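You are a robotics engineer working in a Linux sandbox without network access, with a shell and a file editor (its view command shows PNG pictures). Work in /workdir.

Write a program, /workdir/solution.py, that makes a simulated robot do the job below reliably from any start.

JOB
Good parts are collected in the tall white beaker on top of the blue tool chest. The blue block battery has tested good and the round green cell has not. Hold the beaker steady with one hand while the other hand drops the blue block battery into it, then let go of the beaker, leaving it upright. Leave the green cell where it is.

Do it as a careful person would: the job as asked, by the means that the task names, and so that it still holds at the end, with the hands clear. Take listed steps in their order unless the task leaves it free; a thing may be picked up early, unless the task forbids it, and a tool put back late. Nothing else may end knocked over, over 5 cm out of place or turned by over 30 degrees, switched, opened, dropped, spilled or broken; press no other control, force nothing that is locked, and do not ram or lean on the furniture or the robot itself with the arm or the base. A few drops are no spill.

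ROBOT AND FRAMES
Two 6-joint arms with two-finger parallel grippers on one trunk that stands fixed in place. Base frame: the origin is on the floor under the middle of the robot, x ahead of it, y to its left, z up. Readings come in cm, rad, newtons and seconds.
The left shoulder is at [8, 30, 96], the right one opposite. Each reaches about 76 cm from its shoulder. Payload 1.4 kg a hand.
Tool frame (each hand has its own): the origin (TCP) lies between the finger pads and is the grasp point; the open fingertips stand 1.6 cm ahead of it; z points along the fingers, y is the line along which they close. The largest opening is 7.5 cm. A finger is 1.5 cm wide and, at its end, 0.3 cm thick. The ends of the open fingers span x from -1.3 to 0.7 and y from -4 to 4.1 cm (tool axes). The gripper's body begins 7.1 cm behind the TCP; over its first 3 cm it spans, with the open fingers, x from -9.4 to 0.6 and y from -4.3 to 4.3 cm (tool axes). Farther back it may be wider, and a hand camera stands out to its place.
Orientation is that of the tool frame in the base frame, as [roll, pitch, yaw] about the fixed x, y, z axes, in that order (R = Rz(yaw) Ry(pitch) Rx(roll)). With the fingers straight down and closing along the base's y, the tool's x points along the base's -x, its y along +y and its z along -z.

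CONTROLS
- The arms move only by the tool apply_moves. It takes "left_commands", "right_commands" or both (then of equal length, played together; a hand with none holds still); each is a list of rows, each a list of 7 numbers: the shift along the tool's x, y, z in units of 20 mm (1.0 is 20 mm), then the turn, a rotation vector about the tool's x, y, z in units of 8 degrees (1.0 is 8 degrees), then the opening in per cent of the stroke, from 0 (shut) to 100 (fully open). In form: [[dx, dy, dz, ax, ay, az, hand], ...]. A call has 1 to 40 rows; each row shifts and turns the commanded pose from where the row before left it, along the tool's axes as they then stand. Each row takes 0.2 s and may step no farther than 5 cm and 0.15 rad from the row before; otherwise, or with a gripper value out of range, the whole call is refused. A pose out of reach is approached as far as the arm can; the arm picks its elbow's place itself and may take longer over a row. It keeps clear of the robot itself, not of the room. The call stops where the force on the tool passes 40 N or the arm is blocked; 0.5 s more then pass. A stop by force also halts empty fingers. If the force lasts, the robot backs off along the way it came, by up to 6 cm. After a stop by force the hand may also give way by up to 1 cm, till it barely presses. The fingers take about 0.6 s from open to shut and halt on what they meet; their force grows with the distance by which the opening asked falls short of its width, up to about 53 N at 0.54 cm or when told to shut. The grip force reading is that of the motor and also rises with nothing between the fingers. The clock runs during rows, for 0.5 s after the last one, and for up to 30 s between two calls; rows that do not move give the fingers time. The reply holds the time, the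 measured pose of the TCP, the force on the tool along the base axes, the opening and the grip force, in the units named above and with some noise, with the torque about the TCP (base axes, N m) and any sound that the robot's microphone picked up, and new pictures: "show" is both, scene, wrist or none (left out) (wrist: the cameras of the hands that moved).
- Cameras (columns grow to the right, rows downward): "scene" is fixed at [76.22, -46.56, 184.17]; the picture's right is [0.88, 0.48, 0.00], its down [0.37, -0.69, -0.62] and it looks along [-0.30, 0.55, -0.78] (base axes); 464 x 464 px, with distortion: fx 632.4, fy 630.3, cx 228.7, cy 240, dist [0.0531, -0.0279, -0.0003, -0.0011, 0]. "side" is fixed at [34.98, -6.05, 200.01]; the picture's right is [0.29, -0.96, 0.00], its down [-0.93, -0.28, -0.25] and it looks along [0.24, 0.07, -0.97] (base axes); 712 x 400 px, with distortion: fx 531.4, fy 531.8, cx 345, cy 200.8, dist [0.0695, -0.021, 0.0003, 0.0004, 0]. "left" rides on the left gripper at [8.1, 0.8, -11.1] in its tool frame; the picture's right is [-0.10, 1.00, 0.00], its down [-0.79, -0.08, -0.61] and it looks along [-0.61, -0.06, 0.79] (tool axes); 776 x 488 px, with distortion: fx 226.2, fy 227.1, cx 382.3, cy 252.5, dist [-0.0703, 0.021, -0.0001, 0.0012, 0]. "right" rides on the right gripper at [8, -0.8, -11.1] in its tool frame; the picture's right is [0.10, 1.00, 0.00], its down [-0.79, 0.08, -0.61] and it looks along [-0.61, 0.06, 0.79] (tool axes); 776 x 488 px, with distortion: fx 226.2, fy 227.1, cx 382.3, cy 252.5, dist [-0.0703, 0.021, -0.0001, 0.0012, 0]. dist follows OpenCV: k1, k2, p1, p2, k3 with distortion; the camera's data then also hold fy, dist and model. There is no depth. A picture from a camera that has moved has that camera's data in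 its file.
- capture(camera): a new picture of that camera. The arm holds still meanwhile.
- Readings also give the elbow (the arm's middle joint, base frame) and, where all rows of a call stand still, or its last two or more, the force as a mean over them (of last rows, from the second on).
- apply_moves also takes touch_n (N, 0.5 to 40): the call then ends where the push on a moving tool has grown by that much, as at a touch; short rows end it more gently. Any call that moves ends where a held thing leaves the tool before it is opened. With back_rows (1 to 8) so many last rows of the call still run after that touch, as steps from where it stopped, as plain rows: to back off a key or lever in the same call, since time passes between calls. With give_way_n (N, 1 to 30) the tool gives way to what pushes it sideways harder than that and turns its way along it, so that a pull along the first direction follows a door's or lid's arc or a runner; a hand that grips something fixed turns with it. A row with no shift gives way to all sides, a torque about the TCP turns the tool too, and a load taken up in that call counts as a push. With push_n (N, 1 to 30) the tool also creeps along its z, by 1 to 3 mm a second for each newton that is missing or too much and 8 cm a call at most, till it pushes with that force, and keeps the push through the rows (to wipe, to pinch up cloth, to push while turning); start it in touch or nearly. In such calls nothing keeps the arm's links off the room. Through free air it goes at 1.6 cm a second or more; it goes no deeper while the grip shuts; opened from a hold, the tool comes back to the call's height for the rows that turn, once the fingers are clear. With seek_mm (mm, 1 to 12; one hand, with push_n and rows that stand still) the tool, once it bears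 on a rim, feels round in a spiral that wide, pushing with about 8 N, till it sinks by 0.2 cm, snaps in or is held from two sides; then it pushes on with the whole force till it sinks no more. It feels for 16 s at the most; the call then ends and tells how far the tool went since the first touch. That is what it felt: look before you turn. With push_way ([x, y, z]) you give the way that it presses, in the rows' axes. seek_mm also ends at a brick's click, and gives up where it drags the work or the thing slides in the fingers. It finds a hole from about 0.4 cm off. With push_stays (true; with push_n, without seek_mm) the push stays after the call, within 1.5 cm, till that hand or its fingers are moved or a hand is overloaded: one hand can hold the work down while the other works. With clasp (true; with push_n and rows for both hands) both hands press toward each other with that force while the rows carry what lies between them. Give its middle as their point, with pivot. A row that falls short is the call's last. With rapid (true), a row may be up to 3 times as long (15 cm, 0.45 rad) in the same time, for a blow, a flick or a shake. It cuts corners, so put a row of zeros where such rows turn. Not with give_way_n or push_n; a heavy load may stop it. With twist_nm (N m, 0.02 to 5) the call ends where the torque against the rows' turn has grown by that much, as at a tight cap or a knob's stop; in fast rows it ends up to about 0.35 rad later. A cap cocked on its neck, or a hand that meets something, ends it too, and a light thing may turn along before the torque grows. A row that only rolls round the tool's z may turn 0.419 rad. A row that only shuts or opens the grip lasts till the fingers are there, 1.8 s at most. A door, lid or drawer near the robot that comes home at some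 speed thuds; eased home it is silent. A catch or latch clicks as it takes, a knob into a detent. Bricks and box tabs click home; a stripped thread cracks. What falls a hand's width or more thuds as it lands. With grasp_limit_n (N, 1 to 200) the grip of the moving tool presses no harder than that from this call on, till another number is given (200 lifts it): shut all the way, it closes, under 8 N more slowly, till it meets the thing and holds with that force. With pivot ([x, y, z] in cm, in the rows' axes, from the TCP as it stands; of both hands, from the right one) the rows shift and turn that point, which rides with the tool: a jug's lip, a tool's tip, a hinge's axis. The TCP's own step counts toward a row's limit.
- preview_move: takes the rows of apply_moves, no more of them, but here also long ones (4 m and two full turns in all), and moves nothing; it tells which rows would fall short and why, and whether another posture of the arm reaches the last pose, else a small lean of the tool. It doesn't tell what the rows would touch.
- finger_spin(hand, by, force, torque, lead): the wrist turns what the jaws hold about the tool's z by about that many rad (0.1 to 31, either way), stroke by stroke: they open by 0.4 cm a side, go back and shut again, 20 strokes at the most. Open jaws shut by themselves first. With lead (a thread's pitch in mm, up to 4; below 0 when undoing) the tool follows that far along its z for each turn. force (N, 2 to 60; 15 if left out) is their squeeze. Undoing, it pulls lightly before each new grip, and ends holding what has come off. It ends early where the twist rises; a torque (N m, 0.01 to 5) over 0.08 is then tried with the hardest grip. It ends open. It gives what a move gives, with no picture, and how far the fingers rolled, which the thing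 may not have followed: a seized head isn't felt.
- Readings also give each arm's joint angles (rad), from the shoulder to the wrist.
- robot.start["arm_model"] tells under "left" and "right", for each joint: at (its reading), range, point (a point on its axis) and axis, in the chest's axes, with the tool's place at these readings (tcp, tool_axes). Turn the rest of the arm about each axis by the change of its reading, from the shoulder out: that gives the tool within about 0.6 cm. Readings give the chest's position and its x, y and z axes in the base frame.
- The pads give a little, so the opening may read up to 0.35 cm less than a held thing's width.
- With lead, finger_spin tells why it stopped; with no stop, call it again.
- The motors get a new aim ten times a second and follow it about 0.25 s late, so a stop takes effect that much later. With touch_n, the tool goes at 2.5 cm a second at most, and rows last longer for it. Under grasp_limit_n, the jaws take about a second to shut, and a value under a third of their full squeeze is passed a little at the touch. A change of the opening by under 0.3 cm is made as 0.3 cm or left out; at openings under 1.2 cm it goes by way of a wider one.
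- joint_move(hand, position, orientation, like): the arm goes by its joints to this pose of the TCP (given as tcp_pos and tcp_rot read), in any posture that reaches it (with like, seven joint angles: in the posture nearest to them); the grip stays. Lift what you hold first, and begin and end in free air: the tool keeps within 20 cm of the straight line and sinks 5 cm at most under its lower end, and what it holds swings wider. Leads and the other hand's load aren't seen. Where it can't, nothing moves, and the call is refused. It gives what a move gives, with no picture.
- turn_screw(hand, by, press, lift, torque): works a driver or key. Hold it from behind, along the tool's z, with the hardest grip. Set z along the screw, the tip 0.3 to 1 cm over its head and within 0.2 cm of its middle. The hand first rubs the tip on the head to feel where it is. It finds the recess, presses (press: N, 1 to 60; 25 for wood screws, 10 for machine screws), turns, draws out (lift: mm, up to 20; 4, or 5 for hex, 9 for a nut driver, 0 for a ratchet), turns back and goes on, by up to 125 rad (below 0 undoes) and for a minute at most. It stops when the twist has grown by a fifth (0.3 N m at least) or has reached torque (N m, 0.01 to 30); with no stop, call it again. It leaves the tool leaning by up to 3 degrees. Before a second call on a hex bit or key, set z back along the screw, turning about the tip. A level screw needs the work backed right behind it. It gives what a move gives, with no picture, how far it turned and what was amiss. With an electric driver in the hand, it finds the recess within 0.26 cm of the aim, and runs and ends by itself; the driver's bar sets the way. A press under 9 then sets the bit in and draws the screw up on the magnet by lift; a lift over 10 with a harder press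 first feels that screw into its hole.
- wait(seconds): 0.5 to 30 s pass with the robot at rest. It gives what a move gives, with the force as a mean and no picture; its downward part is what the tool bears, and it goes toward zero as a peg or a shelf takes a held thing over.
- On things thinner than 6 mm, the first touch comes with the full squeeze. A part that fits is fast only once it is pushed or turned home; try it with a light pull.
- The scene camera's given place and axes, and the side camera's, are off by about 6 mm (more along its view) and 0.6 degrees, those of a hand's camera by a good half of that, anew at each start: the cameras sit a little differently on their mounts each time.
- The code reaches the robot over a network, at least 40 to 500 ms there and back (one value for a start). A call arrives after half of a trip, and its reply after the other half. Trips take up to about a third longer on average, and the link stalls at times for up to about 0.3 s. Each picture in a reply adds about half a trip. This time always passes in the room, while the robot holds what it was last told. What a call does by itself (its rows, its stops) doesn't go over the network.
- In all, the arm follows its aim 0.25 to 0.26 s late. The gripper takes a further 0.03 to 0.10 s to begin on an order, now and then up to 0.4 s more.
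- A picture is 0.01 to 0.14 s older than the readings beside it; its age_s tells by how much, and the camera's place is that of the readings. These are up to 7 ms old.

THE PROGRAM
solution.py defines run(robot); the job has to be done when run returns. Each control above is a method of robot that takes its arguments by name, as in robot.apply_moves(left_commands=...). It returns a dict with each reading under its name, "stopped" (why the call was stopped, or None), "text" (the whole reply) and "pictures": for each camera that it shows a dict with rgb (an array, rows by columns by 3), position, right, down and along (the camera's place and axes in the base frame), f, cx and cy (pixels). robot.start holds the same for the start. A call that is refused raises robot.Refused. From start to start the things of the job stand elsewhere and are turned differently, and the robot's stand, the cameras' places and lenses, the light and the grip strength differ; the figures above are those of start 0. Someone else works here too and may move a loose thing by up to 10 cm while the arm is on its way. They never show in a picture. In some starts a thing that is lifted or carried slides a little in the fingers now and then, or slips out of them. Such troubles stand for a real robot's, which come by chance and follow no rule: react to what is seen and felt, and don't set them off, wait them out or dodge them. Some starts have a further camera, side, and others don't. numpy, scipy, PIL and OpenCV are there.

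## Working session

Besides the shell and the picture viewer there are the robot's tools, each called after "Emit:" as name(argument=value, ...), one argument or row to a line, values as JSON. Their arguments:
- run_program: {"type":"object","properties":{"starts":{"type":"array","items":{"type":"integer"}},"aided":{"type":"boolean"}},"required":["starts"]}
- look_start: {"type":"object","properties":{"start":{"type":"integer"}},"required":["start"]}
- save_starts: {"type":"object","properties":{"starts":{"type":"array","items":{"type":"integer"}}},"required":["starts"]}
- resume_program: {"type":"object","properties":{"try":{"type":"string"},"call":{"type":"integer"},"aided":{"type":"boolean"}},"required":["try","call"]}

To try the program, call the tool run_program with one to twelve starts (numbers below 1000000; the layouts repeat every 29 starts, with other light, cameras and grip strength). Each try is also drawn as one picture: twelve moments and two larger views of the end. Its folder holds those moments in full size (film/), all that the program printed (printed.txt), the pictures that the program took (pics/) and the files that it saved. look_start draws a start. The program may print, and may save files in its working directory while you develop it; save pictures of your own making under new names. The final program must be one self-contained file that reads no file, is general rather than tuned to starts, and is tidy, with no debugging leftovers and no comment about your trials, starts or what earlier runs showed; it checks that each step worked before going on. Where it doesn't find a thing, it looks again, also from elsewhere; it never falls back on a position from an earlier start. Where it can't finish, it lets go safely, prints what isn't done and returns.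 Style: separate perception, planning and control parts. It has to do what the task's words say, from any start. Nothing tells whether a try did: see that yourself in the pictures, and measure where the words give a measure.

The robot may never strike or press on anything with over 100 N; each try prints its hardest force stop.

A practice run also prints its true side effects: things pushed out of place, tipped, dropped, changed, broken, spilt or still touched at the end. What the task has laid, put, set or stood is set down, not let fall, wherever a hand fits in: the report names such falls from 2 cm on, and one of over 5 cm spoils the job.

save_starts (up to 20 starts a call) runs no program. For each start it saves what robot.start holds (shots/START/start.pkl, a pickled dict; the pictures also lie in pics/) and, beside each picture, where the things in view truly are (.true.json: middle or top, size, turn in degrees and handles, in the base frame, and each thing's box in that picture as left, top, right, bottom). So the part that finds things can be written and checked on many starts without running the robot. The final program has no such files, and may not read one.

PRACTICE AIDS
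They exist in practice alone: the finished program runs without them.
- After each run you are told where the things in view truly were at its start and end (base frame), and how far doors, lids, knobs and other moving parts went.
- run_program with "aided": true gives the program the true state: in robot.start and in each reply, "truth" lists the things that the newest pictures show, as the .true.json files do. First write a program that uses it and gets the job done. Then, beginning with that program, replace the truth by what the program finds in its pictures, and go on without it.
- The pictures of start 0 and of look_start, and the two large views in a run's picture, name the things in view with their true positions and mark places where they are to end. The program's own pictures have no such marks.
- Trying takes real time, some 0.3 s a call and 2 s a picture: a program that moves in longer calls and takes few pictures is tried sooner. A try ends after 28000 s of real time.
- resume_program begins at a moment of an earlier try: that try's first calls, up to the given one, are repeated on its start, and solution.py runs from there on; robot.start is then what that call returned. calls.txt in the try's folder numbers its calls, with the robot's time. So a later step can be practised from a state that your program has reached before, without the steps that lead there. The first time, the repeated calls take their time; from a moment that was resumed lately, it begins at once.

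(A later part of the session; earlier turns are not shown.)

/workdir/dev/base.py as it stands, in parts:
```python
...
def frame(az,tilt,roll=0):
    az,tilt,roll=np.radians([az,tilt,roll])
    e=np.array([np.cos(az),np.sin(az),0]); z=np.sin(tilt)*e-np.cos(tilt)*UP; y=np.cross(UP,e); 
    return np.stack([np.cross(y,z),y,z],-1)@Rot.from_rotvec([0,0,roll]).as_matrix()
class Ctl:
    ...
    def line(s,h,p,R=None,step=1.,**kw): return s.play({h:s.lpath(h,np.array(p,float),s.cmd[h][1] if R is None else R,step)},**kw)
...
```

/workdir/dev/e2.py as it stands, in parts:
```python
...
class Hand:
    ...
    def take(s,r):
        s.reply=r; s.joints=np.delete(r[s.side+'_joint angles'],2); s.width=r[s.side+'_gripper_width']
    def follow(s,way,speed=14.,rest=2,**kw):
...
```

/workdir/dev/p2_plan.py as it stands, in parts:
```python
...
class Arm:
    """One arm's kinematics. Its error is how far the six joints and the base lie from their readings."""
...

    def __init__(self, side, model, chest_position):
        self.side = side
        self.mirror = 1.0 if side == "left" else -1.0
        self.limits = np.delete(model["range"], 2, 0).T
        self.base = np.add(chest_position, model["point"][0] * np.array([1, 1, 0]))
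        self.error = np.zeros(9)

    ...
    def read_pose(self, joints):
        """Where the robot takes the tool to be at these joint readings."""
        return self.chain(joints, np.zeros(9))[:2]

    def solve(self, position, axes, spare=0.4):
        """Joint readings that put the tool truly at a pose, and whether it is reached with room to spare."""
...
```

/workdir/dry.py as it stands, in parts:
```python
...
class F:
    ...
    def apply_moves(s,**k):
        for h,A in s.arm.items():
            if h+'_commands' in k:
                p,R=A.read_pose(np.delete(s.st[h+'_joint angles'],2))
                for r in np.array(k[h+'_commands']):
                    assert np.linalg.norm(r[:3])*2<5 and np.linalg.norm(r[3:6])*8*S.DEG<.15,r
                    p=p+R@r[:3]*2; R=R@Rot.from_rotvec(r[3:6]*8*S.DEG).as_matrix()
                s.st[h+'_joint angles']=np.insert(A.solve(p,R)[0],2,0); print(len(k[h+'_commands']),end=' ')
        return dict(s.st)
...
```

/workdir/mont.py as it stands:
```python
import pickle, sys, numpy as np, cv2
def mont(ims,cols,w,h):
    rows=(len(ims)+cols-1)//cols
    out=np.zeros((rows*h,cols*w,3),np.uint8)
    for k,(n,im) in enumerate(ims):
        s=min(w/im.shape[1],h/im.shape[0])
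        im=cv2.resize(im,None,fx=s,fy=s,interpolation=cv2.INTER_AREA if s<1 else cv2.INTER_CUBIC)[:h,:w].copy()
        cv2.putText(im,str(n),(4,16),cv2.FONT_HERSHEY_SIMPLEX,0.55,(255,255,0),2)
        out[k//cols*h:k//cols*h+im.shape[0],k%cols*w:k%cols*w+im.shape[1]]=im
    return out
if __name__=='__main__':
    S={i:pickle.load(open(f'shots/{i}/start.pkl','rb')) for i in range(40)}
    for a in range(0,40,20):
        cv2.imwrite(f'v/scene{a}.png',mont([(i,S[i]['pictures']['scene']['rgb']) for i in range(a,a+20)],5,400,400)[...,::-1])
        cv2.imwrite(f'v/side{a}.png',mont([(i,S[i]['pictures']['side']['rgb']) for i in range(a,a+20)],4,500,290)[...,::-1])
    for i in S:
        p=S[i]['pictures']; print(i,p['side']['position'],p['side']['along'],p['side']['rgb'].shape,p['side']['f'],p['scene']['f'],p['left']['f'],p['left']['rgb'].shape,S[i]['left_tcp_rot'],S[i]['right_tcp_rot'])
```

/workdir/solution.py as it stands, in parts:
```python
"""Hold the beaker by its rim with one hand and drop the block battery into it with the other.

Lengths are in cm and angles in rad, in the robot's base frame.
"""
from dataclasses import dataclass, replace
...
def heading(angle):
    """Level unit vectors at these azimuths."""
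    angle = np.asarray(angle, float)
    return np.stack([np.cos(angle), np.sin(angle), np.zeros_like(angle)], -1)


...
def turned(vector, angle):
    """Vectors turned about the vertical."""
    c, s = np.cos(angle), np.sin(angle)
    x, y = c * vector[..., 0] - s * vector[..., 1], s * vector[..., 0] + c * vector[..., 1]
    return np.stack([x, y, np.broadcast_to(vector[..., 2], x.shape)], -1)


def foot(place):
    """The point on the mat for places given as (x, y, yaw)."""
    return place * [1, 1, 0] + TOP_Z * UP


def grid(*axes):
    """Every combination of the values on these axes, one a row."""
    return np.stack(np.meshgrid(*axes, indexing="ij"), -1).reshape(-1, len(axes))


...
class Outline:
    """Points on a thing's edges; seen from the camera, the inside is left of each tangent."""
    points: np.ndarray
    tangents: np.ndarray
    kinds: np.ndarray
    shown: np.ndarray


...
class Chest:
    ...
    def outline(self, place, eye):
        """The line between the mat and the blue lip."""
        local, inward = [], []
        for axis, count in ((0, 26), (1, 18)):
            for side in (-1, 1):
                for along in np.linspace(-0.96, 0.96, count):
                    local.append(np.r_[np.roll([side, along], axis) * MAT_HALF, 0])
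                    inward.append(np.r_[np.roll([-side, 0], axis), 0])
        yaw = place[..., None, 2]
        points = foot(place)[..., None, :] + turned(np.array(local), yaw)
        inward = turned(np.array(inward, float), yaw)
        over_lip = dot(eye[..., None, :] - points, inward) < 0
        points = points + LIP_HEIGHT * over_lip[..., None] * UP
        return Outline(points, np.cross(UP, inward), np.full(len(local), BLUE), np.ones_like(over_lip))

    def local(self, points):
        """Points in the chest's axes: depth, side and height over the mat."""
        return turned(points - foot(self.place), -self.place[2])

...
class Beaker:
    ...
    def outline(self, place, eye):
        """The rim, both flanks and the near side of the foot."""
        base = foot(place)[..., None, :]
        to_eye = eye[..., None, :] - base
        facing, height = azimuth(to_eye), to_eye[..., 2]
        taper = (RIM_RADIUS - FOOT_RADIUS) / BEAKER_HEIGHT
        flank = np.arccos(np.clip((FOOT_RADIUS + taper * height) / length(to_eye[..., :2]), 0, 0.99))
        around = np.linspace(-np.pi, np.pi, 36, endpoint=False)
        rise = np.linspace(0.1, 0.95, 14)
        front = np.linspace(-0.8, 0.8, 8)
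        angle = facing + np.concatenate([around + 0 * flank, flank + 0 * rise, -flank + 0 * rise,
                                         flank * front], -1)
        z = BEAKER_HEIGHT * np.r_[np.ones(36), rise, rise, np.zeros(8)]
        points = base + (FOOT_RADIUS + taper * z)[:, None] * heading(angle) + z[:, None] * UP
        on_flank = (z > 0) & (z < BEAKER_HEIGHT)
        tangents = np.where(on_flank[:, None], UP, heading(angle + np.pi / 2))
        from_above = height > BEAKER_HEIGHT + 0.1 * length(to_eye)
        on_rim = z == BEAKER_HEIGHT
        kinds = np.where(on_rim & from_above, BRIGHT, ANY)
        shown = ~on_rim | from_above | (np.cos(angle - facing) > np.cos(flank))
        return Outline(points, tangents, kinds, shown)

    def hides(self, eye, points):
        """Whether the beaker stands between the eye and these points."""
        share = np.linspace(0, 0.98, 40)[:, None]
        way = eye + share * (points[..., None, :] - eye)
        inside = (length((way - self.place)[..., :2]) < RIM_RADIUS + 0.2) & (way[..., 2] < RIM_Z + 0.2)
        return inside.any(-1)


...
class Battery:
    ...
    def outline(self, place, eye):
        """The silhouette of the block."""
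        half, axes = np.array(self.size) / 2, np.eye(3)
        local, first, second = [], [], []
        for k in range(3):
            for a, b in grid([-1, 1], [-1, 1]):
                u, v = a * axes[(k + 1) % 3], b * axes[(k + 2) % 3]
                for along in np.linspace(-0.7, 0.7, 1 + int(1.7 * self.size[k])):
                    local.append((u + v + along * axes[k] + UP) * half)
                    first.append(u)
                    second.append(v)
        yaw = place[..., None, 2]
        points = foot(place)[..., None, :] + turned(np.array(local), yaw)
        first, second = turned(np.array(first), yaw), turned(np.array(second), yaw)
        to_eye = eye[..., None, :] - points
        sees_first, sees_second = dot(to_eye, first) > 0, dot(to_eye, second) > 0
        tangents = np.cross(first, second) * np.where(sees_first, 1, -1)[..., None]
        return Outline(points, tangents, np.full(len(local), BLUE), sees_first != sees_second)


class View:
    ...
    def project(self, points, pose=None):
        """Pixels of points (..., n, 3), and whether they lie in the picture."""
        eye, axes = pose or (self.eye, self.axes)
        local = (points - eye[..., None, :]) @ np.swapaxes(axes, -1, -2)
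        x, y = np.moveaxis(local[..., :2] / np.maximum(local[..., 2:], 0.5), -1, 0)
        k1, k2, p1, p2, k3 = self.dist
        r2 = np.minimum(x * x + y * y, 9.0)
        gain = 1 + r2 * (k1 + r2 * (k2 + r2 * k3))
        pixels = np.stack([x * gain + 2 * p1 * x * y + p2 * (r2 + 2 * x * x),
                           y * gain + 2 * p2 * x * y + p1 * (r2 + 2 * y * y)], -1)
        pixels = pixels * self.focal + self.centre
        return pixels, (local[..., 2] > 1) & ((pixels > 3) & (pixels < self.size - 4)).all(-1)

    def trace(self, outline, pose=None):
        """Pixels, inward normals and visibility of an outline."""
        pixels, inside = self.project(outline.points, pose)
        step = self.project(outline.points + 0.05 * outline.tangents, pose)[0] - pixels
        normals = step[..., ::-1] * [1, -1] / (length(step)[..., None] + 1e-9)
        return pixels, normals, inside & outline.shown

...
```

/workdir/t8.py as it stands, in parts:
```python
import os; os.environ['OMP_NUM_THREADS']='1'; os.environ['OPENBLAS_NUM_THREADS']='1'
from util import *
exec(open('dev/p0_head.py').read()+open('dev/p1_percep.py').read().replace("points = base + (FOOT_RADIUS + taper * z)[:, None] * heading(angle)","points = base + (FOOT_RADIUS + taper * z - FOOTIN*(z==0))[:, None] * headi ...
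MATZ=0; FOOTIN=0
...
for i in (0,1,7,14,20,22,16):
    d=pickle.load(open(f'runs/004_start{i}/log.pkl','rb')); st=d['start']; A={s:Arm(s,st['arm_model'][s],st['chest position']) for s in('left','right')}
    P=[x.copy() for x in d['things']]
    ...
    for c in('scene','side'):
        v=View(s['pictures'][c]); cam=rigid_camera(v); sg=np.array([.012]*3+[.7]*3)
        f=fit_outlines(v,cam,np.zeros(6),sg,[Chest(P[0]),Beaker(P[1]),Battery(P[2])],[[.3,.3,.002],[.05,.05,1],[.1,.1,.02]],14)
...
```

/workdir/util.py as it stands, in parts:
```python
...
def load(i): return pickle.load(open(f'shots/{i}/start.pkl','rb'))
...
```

View /workdir/v/a.png

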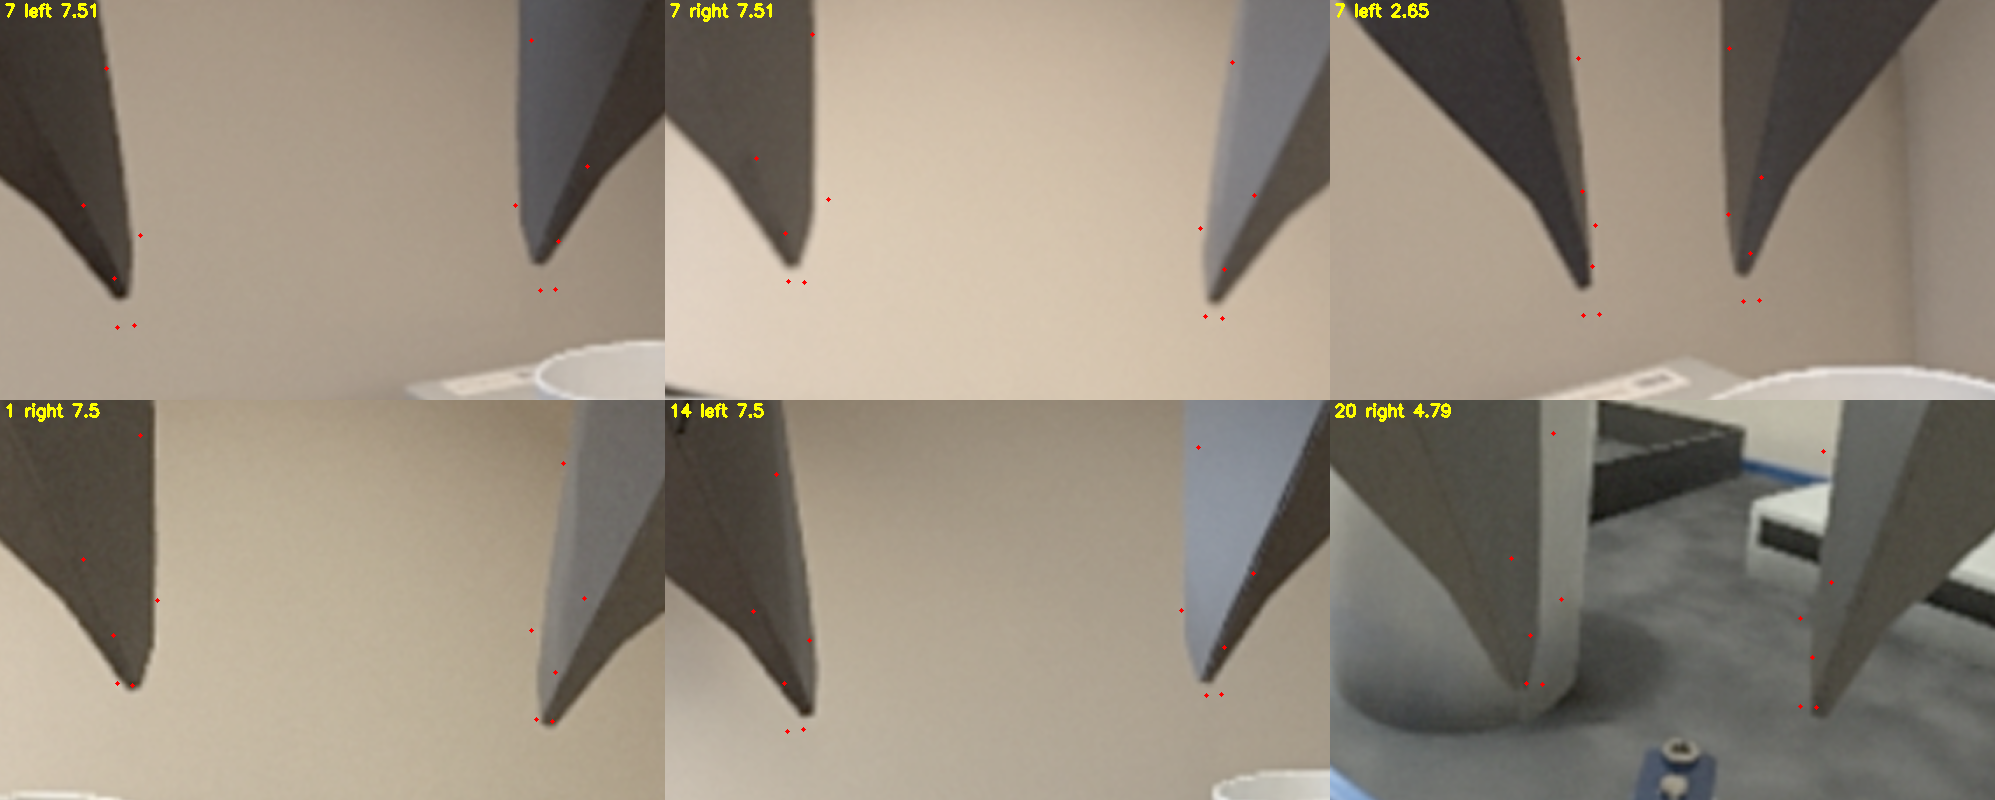

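```bash
cd /workdir && mkdir -p old && cp dev/* old/ && cat > dev/p0_head.py <<'EOF'
"""Hold the beaker by its rim with one hand and drop the block battery into it with the other.

Lengths are in cm and angles in rad, in the robot's base frame.
"""
from dataclasses import dataclass, replace

import cv2
import numpy as np
from scipy.sparse.csgraph import shortest_path
from scipy.spatial.transform import Rotation

UP = np.array([0.0, 0.0, 1.0])
DEG = np.pi / 180
SIDES = ("left", "right")
STROKE = 7.5

# Sizes of the furniture and of the things of the job.
TOP_Z = 96.0                         # the mat on the chest
MAT_HALF = np.array([22.1, 33.1])    # half its depth and width, inside the lip
LIP_WIDTH, LIP_HEIGHT = 1.0, 0.9
BEAKER_HEIGHT, RIM_RADIUS, FOOT_RADIUS, WALL = 13.0, 4.8, 4.45, 0.25
RIM_Z = TOP_Z + BEAKER_HEIGHT
STANDING, ON_EDGE, FLAT = (2.55, 1.7, 4.45), (4.45, 1.7, 2.55), (4.45, 2.55, 1.7)


def heading(angle):
    """Level unit vectors at these azimuths."""
    angle = np.asarray(angle, float)
    return np.stack([np.cos(angle), np.sin(angle), np.zeros_like(angle)], -1)


def azimuth(vector):
    return np.arctan2(vector[..., 1], vector[..., 0])


def dot(a, b):
    return np.einsum("...i,...i->...", a, b)


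def length(vector):
    return np.sqrt(dot(vector, vector))


def turned(vector, angle):
    """Vectors turned about the vertical."""
    c, s = np.cos(angle), np.sin(angle)
    x, y = c * vector[..., 0] - s * vector[..., 1], s * vector[..., 0] + c * vector[..., 1]
    return np.stack([x, y, np.broadcast_to(vector[..., 2], x.shape)], -1)


def transposed(matrix):
    return np.swapaxes(matrix, -1, -2)


def foot(place):
    """The point on the mat for places given as (x, y, yaw)."""
    return place * [1, 1, 0] + TOP_Z * UP


def apart(place, other):
    """The distance on the mat between places."""
    return length((place - other)[..., :2])


def grid(*axes):
    """Every combination of the values on these axes, one a row."""
    return np.stack(np.meshgrid(*axes, indexing="ij"), -1).reshape(-1, len(axes))


EOF
cat > dev/p1_percep.py <<'EOF'
# ======================================================================================
# Perception: outlines of known shapes are laid on the edges in the pictures
# ======================================================================================

BLUE, BRIGHT, ANY = range(3)         # an edge has blue inside, brighter inside, or any contrast
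EDGE_SCALE = (0.05, 0.05, 0.04)      # the slope at which an edge counts as half sure
EDGE_BLOOM = np.array([0.4, 0.5, 0.0])   # pixels by which an edge shows outside its place
DIRECTIONS = 16


@dataclass
class Outline:
    """Points on a thing's edges; seen from the camera, the inside is left of each tangent."""
    points: np.ndarray
    tangents: np.ndarray
    kinds: np.ndarray
    shown: np.ndarray


@dataclass
class Chest:
    place: np.ndarray
    name = "chest"

    def outline(self, place, eye):
        """The line between the mat and the blue lip."""
        local, inward = [], []
        for axis, count in ((0, 30), (1, 20)):
            for side, along in grid([-1, 1], np.linspace(-0.96, 0.96, count)):
                local.append(np.r_[np.roll([side, along], axis) * MAT_HALF, 0])
                inward.append(np.r_[np.roll([-side, 0], axis), 0])
        yaw = place[..., None, 2]
        points = foot(place)[..., None, :] + turned(np.array(local), yaw)
        inward = turned(np.array(inward), yaw)
        over_lip = dot(eye[..., None, :] - points, inward) < 0
        points = points + LIP_HEIGHT * over_lip[..., None] * UP
        return Outline(points, np.cross(UP, inward), np.full(len(local), BLUE), np.ones_like(over_lip))

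    def hides(self, eye, points):
        """Whether the lip stands between the eye and these points."""
        eye, points = self.local(eye), self.local(points)
        beyond = np.maximum(np.abs(eye[:2]) - MAT_HALF, 0)
        entry = (beyond / (np.abs(points - eye)[..., :2] + 1e-6)).max(-1)
        return (entry > 0) & (eye[2] + entry * (points[..., 2] - eye[2]) < LIP_HEIGHT + 0.15)

    def local(self, points):
        """Points in the chest's axes: depth, side and height over the mat."""
        return turned(points - foot(self.place), -self.place[2])

    def places(self, step, inset):
        """Places all over the mat."""
        half = MAT_HALF - inset
        local = grid(np.arange(-half[0], half[0], step), np.arange(-half[1], half[1], step), [0.0])
        return (turned(local, self.place[2]) + self.place) * [1, 1, 0]


@dataclass
class Beaker:
    place: np.ndarray
    name = "beaker"

    def outline(self, place, eye):
        """The rim, both flanks and the near side of the foot."""
        base = foot(place)[..., None, :]
        to_eye = eye[..., None, :] - base
        facing, height = azimuth(to_eye), to_eye[..., 2]
        taper = (RIM_RADIUS - FOOT_RADIUS) / BEAKER_HEIGHT
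        flank = np.arccos(np.clip((FOOT_RADIUS + taper * height) / length(to_eye[..., :2]), 0, 0.99))
        around, rise = np.linspace(-np.pi, np.pi, 36, endpoint=False), np.linspace(0.1, 0.95, 14)
        angle = facing + np.concatenate([around + 0 * flank, flank + 0 * rise, -flank + 0 * rise,
                                         flank * np.linspace(-0.8, 0.8, 6)], -1)
        z = BEAKER_HEIGHT * np.r_[np.ones(36), rise, rise, np.zeros(6)]
        on_rim, on_foot = z == BEAKER_HEIGHT, z == 0
        points = base + (FOOT_RADIUS + taper * z - 0.2 * on_foot)[:, None] * heading(angle) + z[:, None] * UP
        tangents = np.where((on_rim | on_foot)[:, None], heading(angle + np.pi / 2), UP)
        from_above = height > BEAKER_HEIGHT + 0.06 * length(to_eye)
        shown = ~on_rim | from_above | (np.cos(angle - facing) > np.cos(flank))
        return Outline(points, tangents, np.where(on_rim & from_above, BRIGHT, ANY), shown)

    def hides(self, eye, points):
        """Whether the beaker stands between the eye and these points."""
        rays, centre = points - eye, (self.place - eye)[:2]
        span = length(rays[..., :2]) + 1e-6
        along = rays[..., :2] @ centre / span
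        half_chord = np.sqrt(np.maximum((RIM_RADIUS + 0.2) ** 2 - centre @ centre + along ** 2, 0))
        leaves = np.minimum((along + half_chord) / span, 1)
        return ((half_chord > 0) & (along > 0) & (along - half_chord < span)
                & (eye[2] + leaves * rays[..., 2] < RIM_Z + 0.2))


@dataclass
class Battery:
    place: np.ndarray
    size: tuple = STANDING
    name = "battery"

    def outline(self, place, eye):
        """The silhouette of the block."""
        half, axes = np.array(self.size) / 2, np.eye(3)
        local, first, second = [], [], []
        for k in range(3):
            for a, b in grid([-1, 1], [-1, 1]):
                u, v = a * axes[(k + 1) % 3], b * axes[(k + 2) % 3]
                for along in np.linspace(-0.7, 0.7, 1 + int(1.7 * self.size[k])):
                    local.append((u + v + along * axes[k] + UP) * half)
                    first.append(u)
                    second.append(v)
        yaw = place[..., None, 2]
        points = foot(place)[..., None, :] + turned(np.array(local), yaw)
        first, second = turned(np.array(first), yaw), turned(np.array(second), yaw)
        to_eye = eye[..., None, :] - points
        sees_first, sees_second = dot(to_eye, first) > 0, dot(to_eye, second) > 0
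        tangents = np.cross(first, second) * np.where(sees_first, 1, -1)[..., None]
        return Outline(points, tangents, np.full(len(local), BLUE), sees_first != sees_second)

    def hides(self, eye, points):
        return np.zeros(points.shape[:-1], bool)


@dataclass
class Fingers:
    """Both fingertips, in tool axes; their place is (opening, 0, 0)."""
    place: np.ndarray
    name = "fingers"
    CORNERS = np.array([(-4.0, 0.0, -2.5), (-0.6, 0.0, 1.4), (0.6, 0.0, 1.4), (0.6, 0.15, 1.4),
                        (0.6, 0.45, -1.0), (0.6, 1.5, -3.2)])
    COUNTS = (8, 3, 2, 6, 6)

    def outline(self, place, eye):
        """The silhouettes of the dark fingers against what lies behind them."""
        steps = np.repeat(np.diff(self.CORNERS, axis=0), self.COUNTS, 0)
        share = np.concatenate([(np.arange(count) + 0.7) / (count + 0.4) for count in self.COUNTS])
        one = np.repeat(self.CORNERS[:-1], self.COUNTS, 0) + share[:, None] * steps
        outward = np.repeat([[0, 0.5, 0], [0, -0.5, 0]], len(one), 0)
        points = np.vstack([one, one * [1, -1, 1]]) + place[..., None, :1] * outward
        tangents = np.vstack([-steps, steps * [1, -1, 1]])
        return Outline(points, tangents / length(tangents)[:, None], np.full(len(outward), BRIGHT),
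                       np.ones(points.shape[:-1], bool))


class View:
    """One picture with its lens and its edges.

    name is the camera's error in the belief, and pose(error) gives the camera's place and axes.
    blockers are balls (x, y, z, radius) that fill the robot's parts.
    """

    def __init__(self, picture, name, pose, blockers):
        self.name, self.pose, self.blockers = name, pose, blockers
        self.focal = np.array([picture["f"], picture.get("fy", picture["f"])])
        self.centre = np.array([picture["cx"], picture["cy"]])
        self.dist = np.array(picture.get("dist", np.zeros(5)), float)
        rgb = cv2.GaussianBlur(np.asarray(picture["rgb"], np.float32), (0, 0), 0.8)
        self.size = np.array(rgb.shape[1::-1])
        red, green, blue = cv2.split(rgb)
        self.blue = np.clip((blue - np.maximum(red, 0.9 * green)) / (blue + red + 20), 0, 0.3)
        self.green = np.clip((green - np.maximum(red, 0.9 * blue)) / (green + red + 20), 0, 0.3)
        layers = np.dstack([self.blue, np.log(rgb + 25)])
        self.slopes = [cv2.Sobel(layers, cv2.CV_32F, dx, 1 - dx, scale=0.125) for dx in (1, 0)]
        self.maps = {}

    def project(self, points, pose):
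        """Pixels of points (..., n, 3), and whether they lie in the picture."""
        eye, axes = pose
        local = (points - eye[..., None, :]) @ transposed(axes)
        depth = np.maximum(local[..., 2], 0.5)
        x, y = local[..., 0] / depth, local[..., 1] / depth
        k1, k2, p1, p2, k3 = self.dist
        r2 = np.minimum(x * x + y * y, 5.0)
        gain = 1 + r2 * (k1 + r2 * (k2 + r2 * k3))
        u = (x * gain + 2 * p1 * x * y + p2 * (r2 + 2 * x * x)) * self.focal[0] + self.centre[0]
        v = (y * gain + 2 * p2 * x * y + p1 * (r2 + 2 * y * y)) * self.focal[1] + self.centre[1]
        inside = (depth > 1) & (r2 < 5) & (u > 3) & (v > 3) & (u < self.size[0] - 4) & (v < self.size[1] - 4)
        return np.stack([u, v], -1), inside

    def trace(self, outline, pose):
        """Pixels, inward normals and visibility of an outline."""
        pixels, inside = self.project(outline.points, pose)
        step = self.project(outline.points + 0.05 * outline.tangents, pose)[0] - pixels
        normals = step[..., ::-1] * [1, -1] / (length(step)[..., None] + 1e-9)
        return pixels - EDGE_BLOOM[outline.kinds][..., None] * normals, normals, inside & outline.shown

    def clear(self, eye, points, things):
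        """Whether neither the robot nor one of these things stands between the eye and the points."""
        rays, centres = points - eye, self.blockers[:, :3] - eye
        reach = length(rays)[..., None]
        nearest = rays @ centres.T / reach
        along = np.clip(nearest, 0, reach)
        hidden = (dot(centres, centres) - 2 * along * nearest + along ** 2 < self.blockers[:, 3] ** 2).any(-1)
        for thing in things:
            hidden |= thing.hides(eye, points)
        return ~hidden

    @staticmethod
    def sample(image, pixels):
        flat = pixels.reshape(-1, 2).astype(np.float32)
        padded = np.resize(flat, (-(-len(flat) // 1000), 1000, 2))
        values = cv2.remap(image, padded, None, cv2.INTER_LINEAR)
        return values.reshape(-1, *image.shape[2:])[:len(flat)].reshape(pixels.shape[:-1] + image.shape[2:])

    @staticmethod
    def edge_rater(dx, dy, kind):
        """From the layers' slopes, a function that rates an edge of this kind (0 to 1) by its normal."""
        if kind == ANY:
            xx, xy, yy = (dot(a[..., 1:], b[..., 1:]) for a, b in ((dx, dx), (dx, dy), (dy, dy)))
        else:
            x, y = (d[..., 0].copy() if kind == BLUE else dot(d[..., 1:], np.float32([1, 1, 1]) / 3) for d in (dx, dy))

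        def rate(c, s):
            if kind == ANY:
                across = np.abs(c * c * xx + 2 * c * s * xy + s * s * yy)
                slope = np.sqrt(across) - np.sqrt(np.abs(xx + yy - across))
            else:
                slope = c * x + s * y - np.abs(c * y - s * x)
            slope = np.maximum(slope, 0)
            return slope / (slope + EDGE_SCALE[kind])
        return rate

    def edge_maps(self, kind, slack):
        """At half size, for each direction, how near a fitting edge each pixel is."""
        if (kind, slack) not in self.maps:
            if slack == 0:
                rate = self.edge_rater(*self.slopes, kind)
                normals = heading(np.arange(DIRECTIONS) * 2 * np.pi / DIRECTIONS).astype(np.float32)
                maps = [cv2.dilate(rate(c, s), np.ones((2, 2), np.uint8))[1::2, 1::2] for c, s, _ in normals]
            else:
                maps = [cv2.GaussianBlur(cv2.dilate(fine, np.ones((2 * slack + 1,) * 2, np.uint8)), (0, 0), 0.6 * slack)
                        for fine in self.edge_maps(kind, 0)]
            self.maps[kind, slack] = np.array(maps)
        return self.maps[kind, slack]

    def support(self, outline, pose, tolerance):
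        """How far the edges speak for each of many outlines that may lie off by tolerance pixels."""
        slack = min((0, 1, 2, 3, 5, 8), key=lambda half: abs(2 * half + 1 - tolerance))
        pixels, normals, shown = self.trace(outline, pose)
        column, row = np.moveaxis(np.clip(pixels / 2 + 0.25, 0, self.size // 2 - 1).astype(int), -1, 0)
        direction = np.rint(azimuth(normals) * DIRECTIONS / (2 * np.pi)).astype(int) % DIRECTIONS
        values = np.zeros(shown.shape)
        for kind in np.unique(outline.kinds):
            values += (outline.kinds == kind) * self.edge_maps(kind, slack)[direction, row, column]
        return ((values - 0.12) * shown).sum(-1) / np.maximum(outline.shown.sum(-1), 1)

    def nearest_edges(self, pixels, normals, kinds, reach):
        """Offset along each normal to the likeliest edge within reach, and that edge's rating."""
        offsets = np.arange(-reach, reach + 0.1, 0.5)
        tangents = normals[:, ::-1] * [1, -1]
        spots = (pixels[:, None, None] + offsets[:, None, None] * normals[:, None, None]
                 + np.array([-1.5, 0, 1.5])[:, None] * tangents[:, None, None])
        dx, dy = (self.sample(image, spots).mean(2) for image in self.slopes)
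        rating = np.choose(kinds[:, None], [self.edge_rater(dx, dy, kind)(normals[:, :1], normals[:, 1:])
                                            for kind in (BLUE, BRIGHT, ANY)])
        left, middle, right = rating[:, :-2], rating[:, 1:-1], rating[:, 2:]
        peaks = middle * ((middle > left) & (middle >= right))
        rows, best = np.arange(len(pixels)), np.argmax(peaks / (1 + (2 * offsets[1:-1] / reach) ** 2), 1)
        bend = np.minimum(left + right - 2 * middle, -1e-6)[rows, best]
        return offsets[1:-1][best] + np.clip(0.25 * (left - right)[rows, best] / bend, -0.25, 0.25), peaks[rows, best]


class Belief:
    """Named values, the things' places and the cameras' errors, with their joint covariance."""

    def __init__(self, sizes):
        ends = np.cumsum(list(sizes.values()))
        self.index = {name: np.arange(end - size, end) for (name, size), end in zip(sizes.items(), ends)}
        self.mean, self.cov = np.zeros(ends[-1]), np.eye(ends[-1])

    def __getitem__(self, name):
        return self.mean[self.index[name]]

    def reset(self, name, value, sigma):
        index = self.index[name]
        self.mean[index] = value
        self.cov[index] = self.cov[:, index] = 0
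        self.loosen(name, sigma)

    def loosen(self, name, sigma):
        self.cov[self.index[name], self.index[name]] += np.square(sigma)

    def spread(self, name):
        """A matrix that turns unit noise into this value's uncertainty."""
        return np.linalg.cholesky(self.cov[np.ix_(self.index[name], self.index[name])]).T


@dataclass
class Fit:
    mean: np.ndarray
    cov: np.ndarray
    met: dict           # for each view and thing, how many outline points lie on an edge
    in_view: dict       # and how many could have

    def share(self, name, least=12):
        """The largest share of a thing's outline that lies on edges, over the views that show it."""
        return max((self.met[key] / max(count, least) for key, count in self.in_view.items() if key[1] == name),
                   default=0)


def edge_terms(belief, mean, view, thing, clear, reach):
    """For one outline in one view: offsets to the edges, their ratings and how they change with the belief."""
    index = np.r_[belief.index[view.name], belief.index[thing.name]]
    trial = mean[index] + 1e-4 * np.eye(len(index) + 1, len(index), -1)
    pose = view.pose(trial[:, :-3])
    outline = thing.outline(trial[:, -3:], pose[0])
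    pixels, normals, shown = view.trace(outline, pose)
    used = shown.all(0) & clear & (np.ptp(np.broadcast_to(outline.kinds, shown.shape), axis=0) == 0)
    slopes = np.zeros((used.sum(), len(mean)))
    if not used.any():
        return np.zeros(0), np.zeros(0), slopes
    pixels, normals, kinds = pixels[:, used], normals[0, used], np.broadcast_to(outline.kinds, shown.shape)[0, used]
    slopes[:, index] = dot(pixels[1:] - pixels[0], normals).T / 1e-4
    return (*view.nearest_edges(pixels[0], normals, kinds, reach), slopes)


def fit_outlines(belief, views, things, reach, start=None):
    """The belief adjusted till the things' outlines lie on edges that are at most reach pixels away."""
    mean = belief.mean if start is None else start
    prior = np.linalg.inv(belief.cov)
    pairs = []
    for view in views:
        eye = view.pose(mean[belief.index[view.name]])[0]
        for thing in things:
            others = [other for other in things if other is not thing and not isinstance(thing, Beaker)]
            pairs.append((view, thing, view.clear(eye, thing.outline(thing.place, eye).points, others)))
    for reach in (*np.geomspace(reach, 3, 4), 3, 3):
        terms = [edge_terms(belief, mean, *pair, reach) for pair in pairs]
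        offsets, ratings, slopes = (np.concatenate(part) for part in zip(*terms))
        step = np.zeros(len(mean))
        for _ in range(4):
            weights = ratings / (1 + ((offsets - slopes @ step) / (0.3 * reach)) ** 2) ** 2 / (0.4 * reach) ** 2
            information = slopes.T * weights @ slopes + prior
            step = np.linalg.solve(information, slopes.T * weights @ offsets + prior @ (belief.mean - mean))
        mean = mean + step
    keys = [(view.name, thing.name) for view, thing, _ in pairs]
    met = [((np.abs(offset - slope @ step) < 1.3) & (rating > 0.15)).sum() for offset, rating, slope in terms]
    return Fit(mean, np.linalg.inv(information), dict(zip(keys, met)), dict(zip(keys, (len(t[0]) for t in terms))))


def climb(score, candidates, spread, tolerance, rounds=3):
    """The best few candidates and their scores, found by trying ever closer around the leaders."""
    random = np.random.default_rng(0)
    for k in range(rounds):
        scores = np.concatenate([score(part, tolerance / 2 ** k)
                                 for part in np.array_split(candidates, 1 + len(candidates) // 1500)])
        leaders = np.argsort(-scores)[:max(40 >> k, 8)]
        best, scores = candidates[leaders], scores[leaders]
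        scatter = random.normal(size=(800, len(spread))) @ spread / 2 ** k
        candidates = np.vstack([best, best[random.integers(len(best), size=len(scatter))] + scatter])
    return best, scores


def find_camera(belief, view, things, tolerance):
    """The fit for a camera that may be far off, with the things taken as known."""
    mean, spread = belief[view.name], belief.spread(view.name)

    def score(errors, pixels):
        pose = view.pose(errors)
        outlines = (thing.outline(np.tile(thing.place, (len(errors), 1)), pose[0]) for thing in things)
        return (sum(view.support(outline, pose, pixels) for outline in outlines)
                - 0.003 * length((errors - mean) @ np.linalg.inv(spread)) ** 2)

    errors = mean + np.random.default_rng(1).normal(size=(2500, len(mean))) @ spread
    fits = []
    for error in climb(score, errors, 0.35 * spread, tolerance)[0][:3]:
        start = belief.mean.copy()
        start[belief.index[view.name]] = error
        fits.append(fit_outlines(belief, [view], things, 6, start))
    return max(fits, key=lambda fit: sum(fit.met.values()))


def find_thing(belief, views, thing, places, spread, others):
    """The thing at the place, near one of these, that the views speak for most; and its score."""
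    poses = [view.pose(belief[view.name]) for view in views]
    middle = foot(places.mean(0))

    def score(candidates, tolerance):
        total = np.zeros(len(candidates))
        for view, pose in zip(views, poses):
            tops = foot(candidates) + 2 * UP
            seen = view.clear(pose[0], tops, others) if others else np.ones(len(tops), bool)
            pixels = tolerance * view.focal[0] / length(middle - pose[0])
            total[seen] += view.support(thing.outline(candidates[seen], pose[0]), pose, pixels)
        return total

    best, scores = climb(score, places, np.diag(spread), 1.3 * spread[0])
    return replace(thing, place=best[0]), scores[0]


def rigid_pose(eye, axes):
    """The pose function of a camera whose error is a small turn and a shift."""
    return lambda error: (eye + error[..., 3:], axes @ Rotation.from_rotvec(error[..., :3]).as_matrix())


def given_pose(picture):
    return np.array(picture["position"], float), np.array([picture[k] for k in ("right", "down", "along")], float)


EOF
cat > t11.py <<'EOF'
import os; os.environ['OMP_NUM_THREADS']='1'; os.environ['OPENBLAS_NUM_THREADS']='1'
from util import *
import time
exec(open('dev/p0_head.py').read()+open('dev/p1_percep.py').read()+open('dev/p2_plan.py').read())
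np.set_printoptions(precision=2,suppress=True,linewidth=200)
NOB=np.zeros((0,4)); cams=[]
def fview(pic,arm,q,name):
    p,R=arm.read_pose(q); e,ax=given_pose(pic); return View(pic,name,rigid_pose((e-p)@R,ax@R),NOB)
SIG=[.006]*3+[.35]*3
for i in (0,1,7,14,20,22,16):
    d=pickle.load(open(f'runs/004_start{i}/log.pkl','rb')); st=d['start']
    for s in SIDES:
        A=Arm(s,st['arm_model'][s],st['chest position']); cams.append([(fview(l['pic'],A,l['q'],'mount'),l['width']) for l in d['log'] if l['side']==s and l['tag']!='pick'])
for i in range(40):
    st=load(i)
    if i in(0,1,7,14,20,22,16): continue
    for s in SIDES:
        A=Arm(s,st['arm_model'][s],st['chest position']); cams.append([(fview(st['pictures'][s],A,np.delete(st[s+'_joint angles'],2),'mount'),st[s+'_gripper_width'])])
E=[]; t=time.time()
for c in cams:
    v,w=c[0]; b=Belief(dict(mount=6,fingers=3)); b.reset('mount',0,SIG); b.reset('fingers',[w,0,0],.01); f=find_camera(b,v,[Fingers(b['fingers'])],8); E.append(f.mean[:6]); v.maps={}; print(int(100*f.share('fingers')),end=' ')
print(time.time()-t); E=np.array(E); print(E.mean(0),E.std(0))
G=Fingers.CORNERS.ravel().copy(); G0=G.copy(); GS=np.array([[.02,.01,1],[.7,.01,.3],[.2,.01,.3],[.2,.2,.3],[.05,.3,.7],[.05,.5,.05]]).ravel()
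def model(v,w,g,e):
    Fingers.CORNERS=g.reshape(-1,3); F=Fingers(np.r_[w,0,0]); return v.trace(F.outline(F.place,None),v.pose(e))[:2]
sg=np.array(SIG)
for reach in(5,5,4,4,3,3,3,3):
    H=np.diag(1/GS**2); bb=(G0-G)/GS**2; back=[]; rr=[]
    for c,e in zip(cams,E):
        Js=[];offs=[];ws=[]
        for v,w in c:
            px,n=model(v,w,G,e); Js.append(np.array([dot(model(v,w,G+1e-4*x[:18],e+1e-4*x[18:])[0]-px,n)/1e-4 for x in np.eye(24)]).T)
            off,wt=v.nearest_edges(px,n,np.full(len(px),BRIGHT),reach); offs.append(off); ws.append(wt/(1+(off/(.3*reach))**2)**2)
        J=np.vstack(Js); off=np.concatenate(offs); w=np.concatenate(ws); rr.append(np.c_[off,w])
        Jg,Je=J[:,:18],J[:,18:]; Hee=Je.T*w@Je+np.diag(1/sg**2); Hge=Jg.T*w@Je; be=Je.T*w@off-e/sg**2
        H+=Jg.T*w@Jg-Hge@np.linalg.solve(Hee,Hge.T); bb+=Jg.T*w@off-Hge@np.linalg.solve(Hee,be); back.append((Hee,Hge,be))
    dg=np.linalg.solve(H,bb); G=G+dg; E=np.array([e+np.linalg.solve(Hee,be-Hge.T@dg) for e,(Hee,Hge,be) in zip(E,back)]); r=np.vstack(rr)
    print(G,np.sqrt(np.average(r[:,0]**2,weights=r[:,1])))
print(E.mean(0),E.std(0)); print(E[:14])
ims=[]
for k in(0,5,9,14,15,16,17,18,19):
    v,w=cams[k][min(len(cams[k])-1,2)]; px,n=model(v,w,G,E[k]); im=np.repeat((np.clip(np.hypot(v.slopes[0][...,2],v.slopes[1][...,2])*1500,0,255)).astype(np.uint8)[...,None],3,2)
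    s=3.5; M=np.array([[s,0,-s*290],[0,s,-s*160]]); im=cv2.warpAffine(im,M,(665,350))
    for q,nn in zip(px,n): q=M@np.r_[q,1]; cv2.line(im,tuple(np.rint(q).astype(int)),tuple(np.rint(q+5*nn).astype(int)),(255,0,0),1)
    ims.append((k,im[::-1,::-1].copy()))
cv2.imwrite('v/a.png',mont(ims,3,665,350)[...,::-1])
EOF
python3 t11.py
```

```text
14 20 22 20 12 18 18 20 10 12 28 18 14 18 12 14 24 6 18 24 22 22 22 22 20 30 28 18 28 24 24 20 26 42 32 12 36 6 22 18 28 30 30 24 24 28 18 22 8 34 22 22 16 22 38 16 14 30 22 16 20 26 22 22 28 14 12 30 22 16 30 24 18 20 22 42 20 20 22 26 26.120240688323975
[-0.   -0.   -0.    0.08 -0.06  0.02] [0.   0.   0.   0.18 0.26 0.1 ]
[-4.    0.   -2.56 -0.76  0.    1.38  0.52 -0.    1.39  0.6   0.14  1.25  0.59  0.33 -0.9   0.59  1.41 -3.2 ] 0.7881166384389675
[-4.    0.   -2.64 -0.84  0.    1.37  0.51  0.    1.38  0.64  0.13  1.16  0.61  0.28 -0.93  0.59  1.41 -3.2 ] 0.7373604066084827
[-4.    0.   -2.68 -0.86  0.    1.38  0.5  -0.    1.38  0.66  0.12  1.11  0.62  0.26 -0.94  0.6   1.4  -3.2 ] 0.5774699321212107
[-4.    0.   -2.7  -0.87  0.    1.39  0.48 -0.    1.38  0.68  0.1   1.07  0.63  0.24 -0.97  0.6   1.39 -3.2 ] 0.5652252944856965
[-4.    0.   -2.71 -0.86  0.    1.4   0.48 -0.    1.38  0.68  0.1   1.06  0.63  0.23 -0.98  0.6   1.38 -3.2 ] 0.4275035195625787
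[-4.    0.   -2.72 -0.86  0.    1.41  0.47 -0.    1.39  0.68  0.09  1.05  0.63  0.22 -0.99  0.6   1.38 -3.2 ] 0.4225177844017172
[-4.    0.   -2.74 -0.86 -0.    1.42  0.47 -0.    1.4   0.69  0.08  1.04  0.64  0.21 -1.    0.6   1.38 -3.2 ] 0.418657077480559
[-4.    0.   -2.75 -0.85 -0.    1.43  0.47 -0.    1.39  0.69  0.08  1.03  0.64  0.21 -1.01  0.6   1.37 -3.2 ] 0.4173860747101728
[-0.    0.   -0.   -0.02 -0.06  0.01] [0.   0.   0.   0.2  0.25 0.14]
[[-0.   -0.   -0.    0.16 -0.3  -0.1 ]
 [-0.    0.    0.   -0.12 -0.25  0.21]
 [ 0.    0.   -0.   -0.06  0.16  0.13]
 [ 0.   -0.    0.    0.11  0.06  0.24]
 [ 0.   -0.    0.    0.36  0.1  -0.23]
 [-0.   -0.    0.    0.32 -0.05  0.07]
 [-0.   -0.   -0.    0.03 -0.32  0.11]
 [-0.   -0.    0.   -0.1   0.08  0.23]
 [-0.    0.   -0.   -0.19 -0.05  0.04]
 [-0.    0.    0.   -0.33  0.1   0.26]
 [ 0.   -0.   -0.    0.47  0.12  0.23]
 [ 0.   -0.   -0.    0.37 -0.08  0.06]
 [ 0.   -0.    0.    0.27  0.2   0.03]
 [ 0.   -0.    0.    0.17  0.11  0.13]]
```

```bash
cd /workdir && sed -i 's/tangents = np.vstack(\[-steps, steps \* \[1, -1, 1\]\])/tangents = np.vstack([steps, steps * [-1, 1, -1]])/' dev/p1_percep.py && python3 t11.py
```

```text
64 72 74 84 84 86 64 68 70 68 78 78 74 72 76 60 56 76 60 54 62 62 40 56 42 57 66 74 48 54 68 52 57 64 62 62 50 76 50 64 54 62 50 72 62 60 72 66 54 56 50 74 60 64 60 56 62 56 74 57 54 54 70 50 56 72 48 54 56 70 36 66 42 44 44 54 62 68 42 60 29.058254957199097
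[ 0.    0.   -0.   -0.24  0.01  0.13] [0.   0.   0.   0.25 0.22 0.23]
[-4.    0.02 -3.03 -0.62  0.    1.37  0.69  0.    1.35  0.65  0.25  1.38  0.67  0.62 -1.09  0.65  1.5  -3.2 ] 0.723693652694356
[-4.    0.03 -3.15 -0.66  0.    1.4   0.7   0.    1.36  0.63  0.28  1.37  0.64  0.7  -1.2   0.65  1.51 -3.2 ] 0.48849928072603704
[-4.    0.03 -3.21 -0.69  0.    1.4   0.72  0.    1.37  0.61  0.3   1.33  0.64  0.73 -1.28  0.65  1.51 -3.2 ] 0.373675029051117
[-4.    0.03 -3.23 -0.7   0.    1.39  0.77  0.    1.37  0.61  0.31  1.29  0.64  0.74 -1.31  0.65  1.51 -3.2 ] 0.36318623432933783
[-4.    0.02 -3.28 -0.72  0.    1.38  0.81  0.    1.38  0.61  0.31  1.28  0.64  0.74 -1.32  0.64  1.52 -3.2 ] 0.3156042647936819
[-4.    0.02 -3.3  -0.73  0.    1.36  0.85 -0.    1.39  0.61  0.3   1.29  0.64  0.74 -1.33  0.64  1.51 -3.2 ] 0.31478541765767154
[-4.    0.02 -3.31 -0.74  0.    1.35  0.88 -0.    1.4   0.61  0.29  1.34  0.64  0.74 -1.33  0.64  1.51 -3.2 ] 0.3137135199657571
[-4.    0.02 -3.32 -0.75  0.    1.34  0.9  -0.    1.42  0.61  0.28  1.41  0.64  0.74 -1.33  0.64  1.51 -3.2 ] 0.3135355032337815
[ 0.    0.    0.   -0.07  0.01  0.  ] [0.   0.   0.   0.29 0.22 0.35]
[[ 0.    0.    0.01  0.53 -0.12 -0.72]
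 [ 0.    0.   -0.   -0.38 -0.19  0.8 ]
 [ 0.01 -0.    0.   -0.31  0.01 -0.04]
 [ 0.    0.    0.01 -0.09 -0.04 -0.49]
 [-0.   -0.    0.    0.35 -0.12 -0.13]
 [ 0.   -0.    0.01  0.05 -0.19  0.1 ]
 [ 0.   -0.   -0.    0.42  0.13 -0.52]
 [ 0.    0.   -0.01 -0.3   0.15 -0.57]
 [ 0.   -0.    0.01  0.29  0.34  0.19]
 [-0.    0.   -0.   -0.85  0.12  0.95]
 [-0.    0.   -0.    0.26  0.12 -0.26]
 [ 0.   -0.   -0.01  0.09 -0.01  0.02]
 [ 0.    0.   -0.    0.27  0.06 -0.05]
 [ 0.    0.    0.   -0.05  0.12 -0.28]]
```

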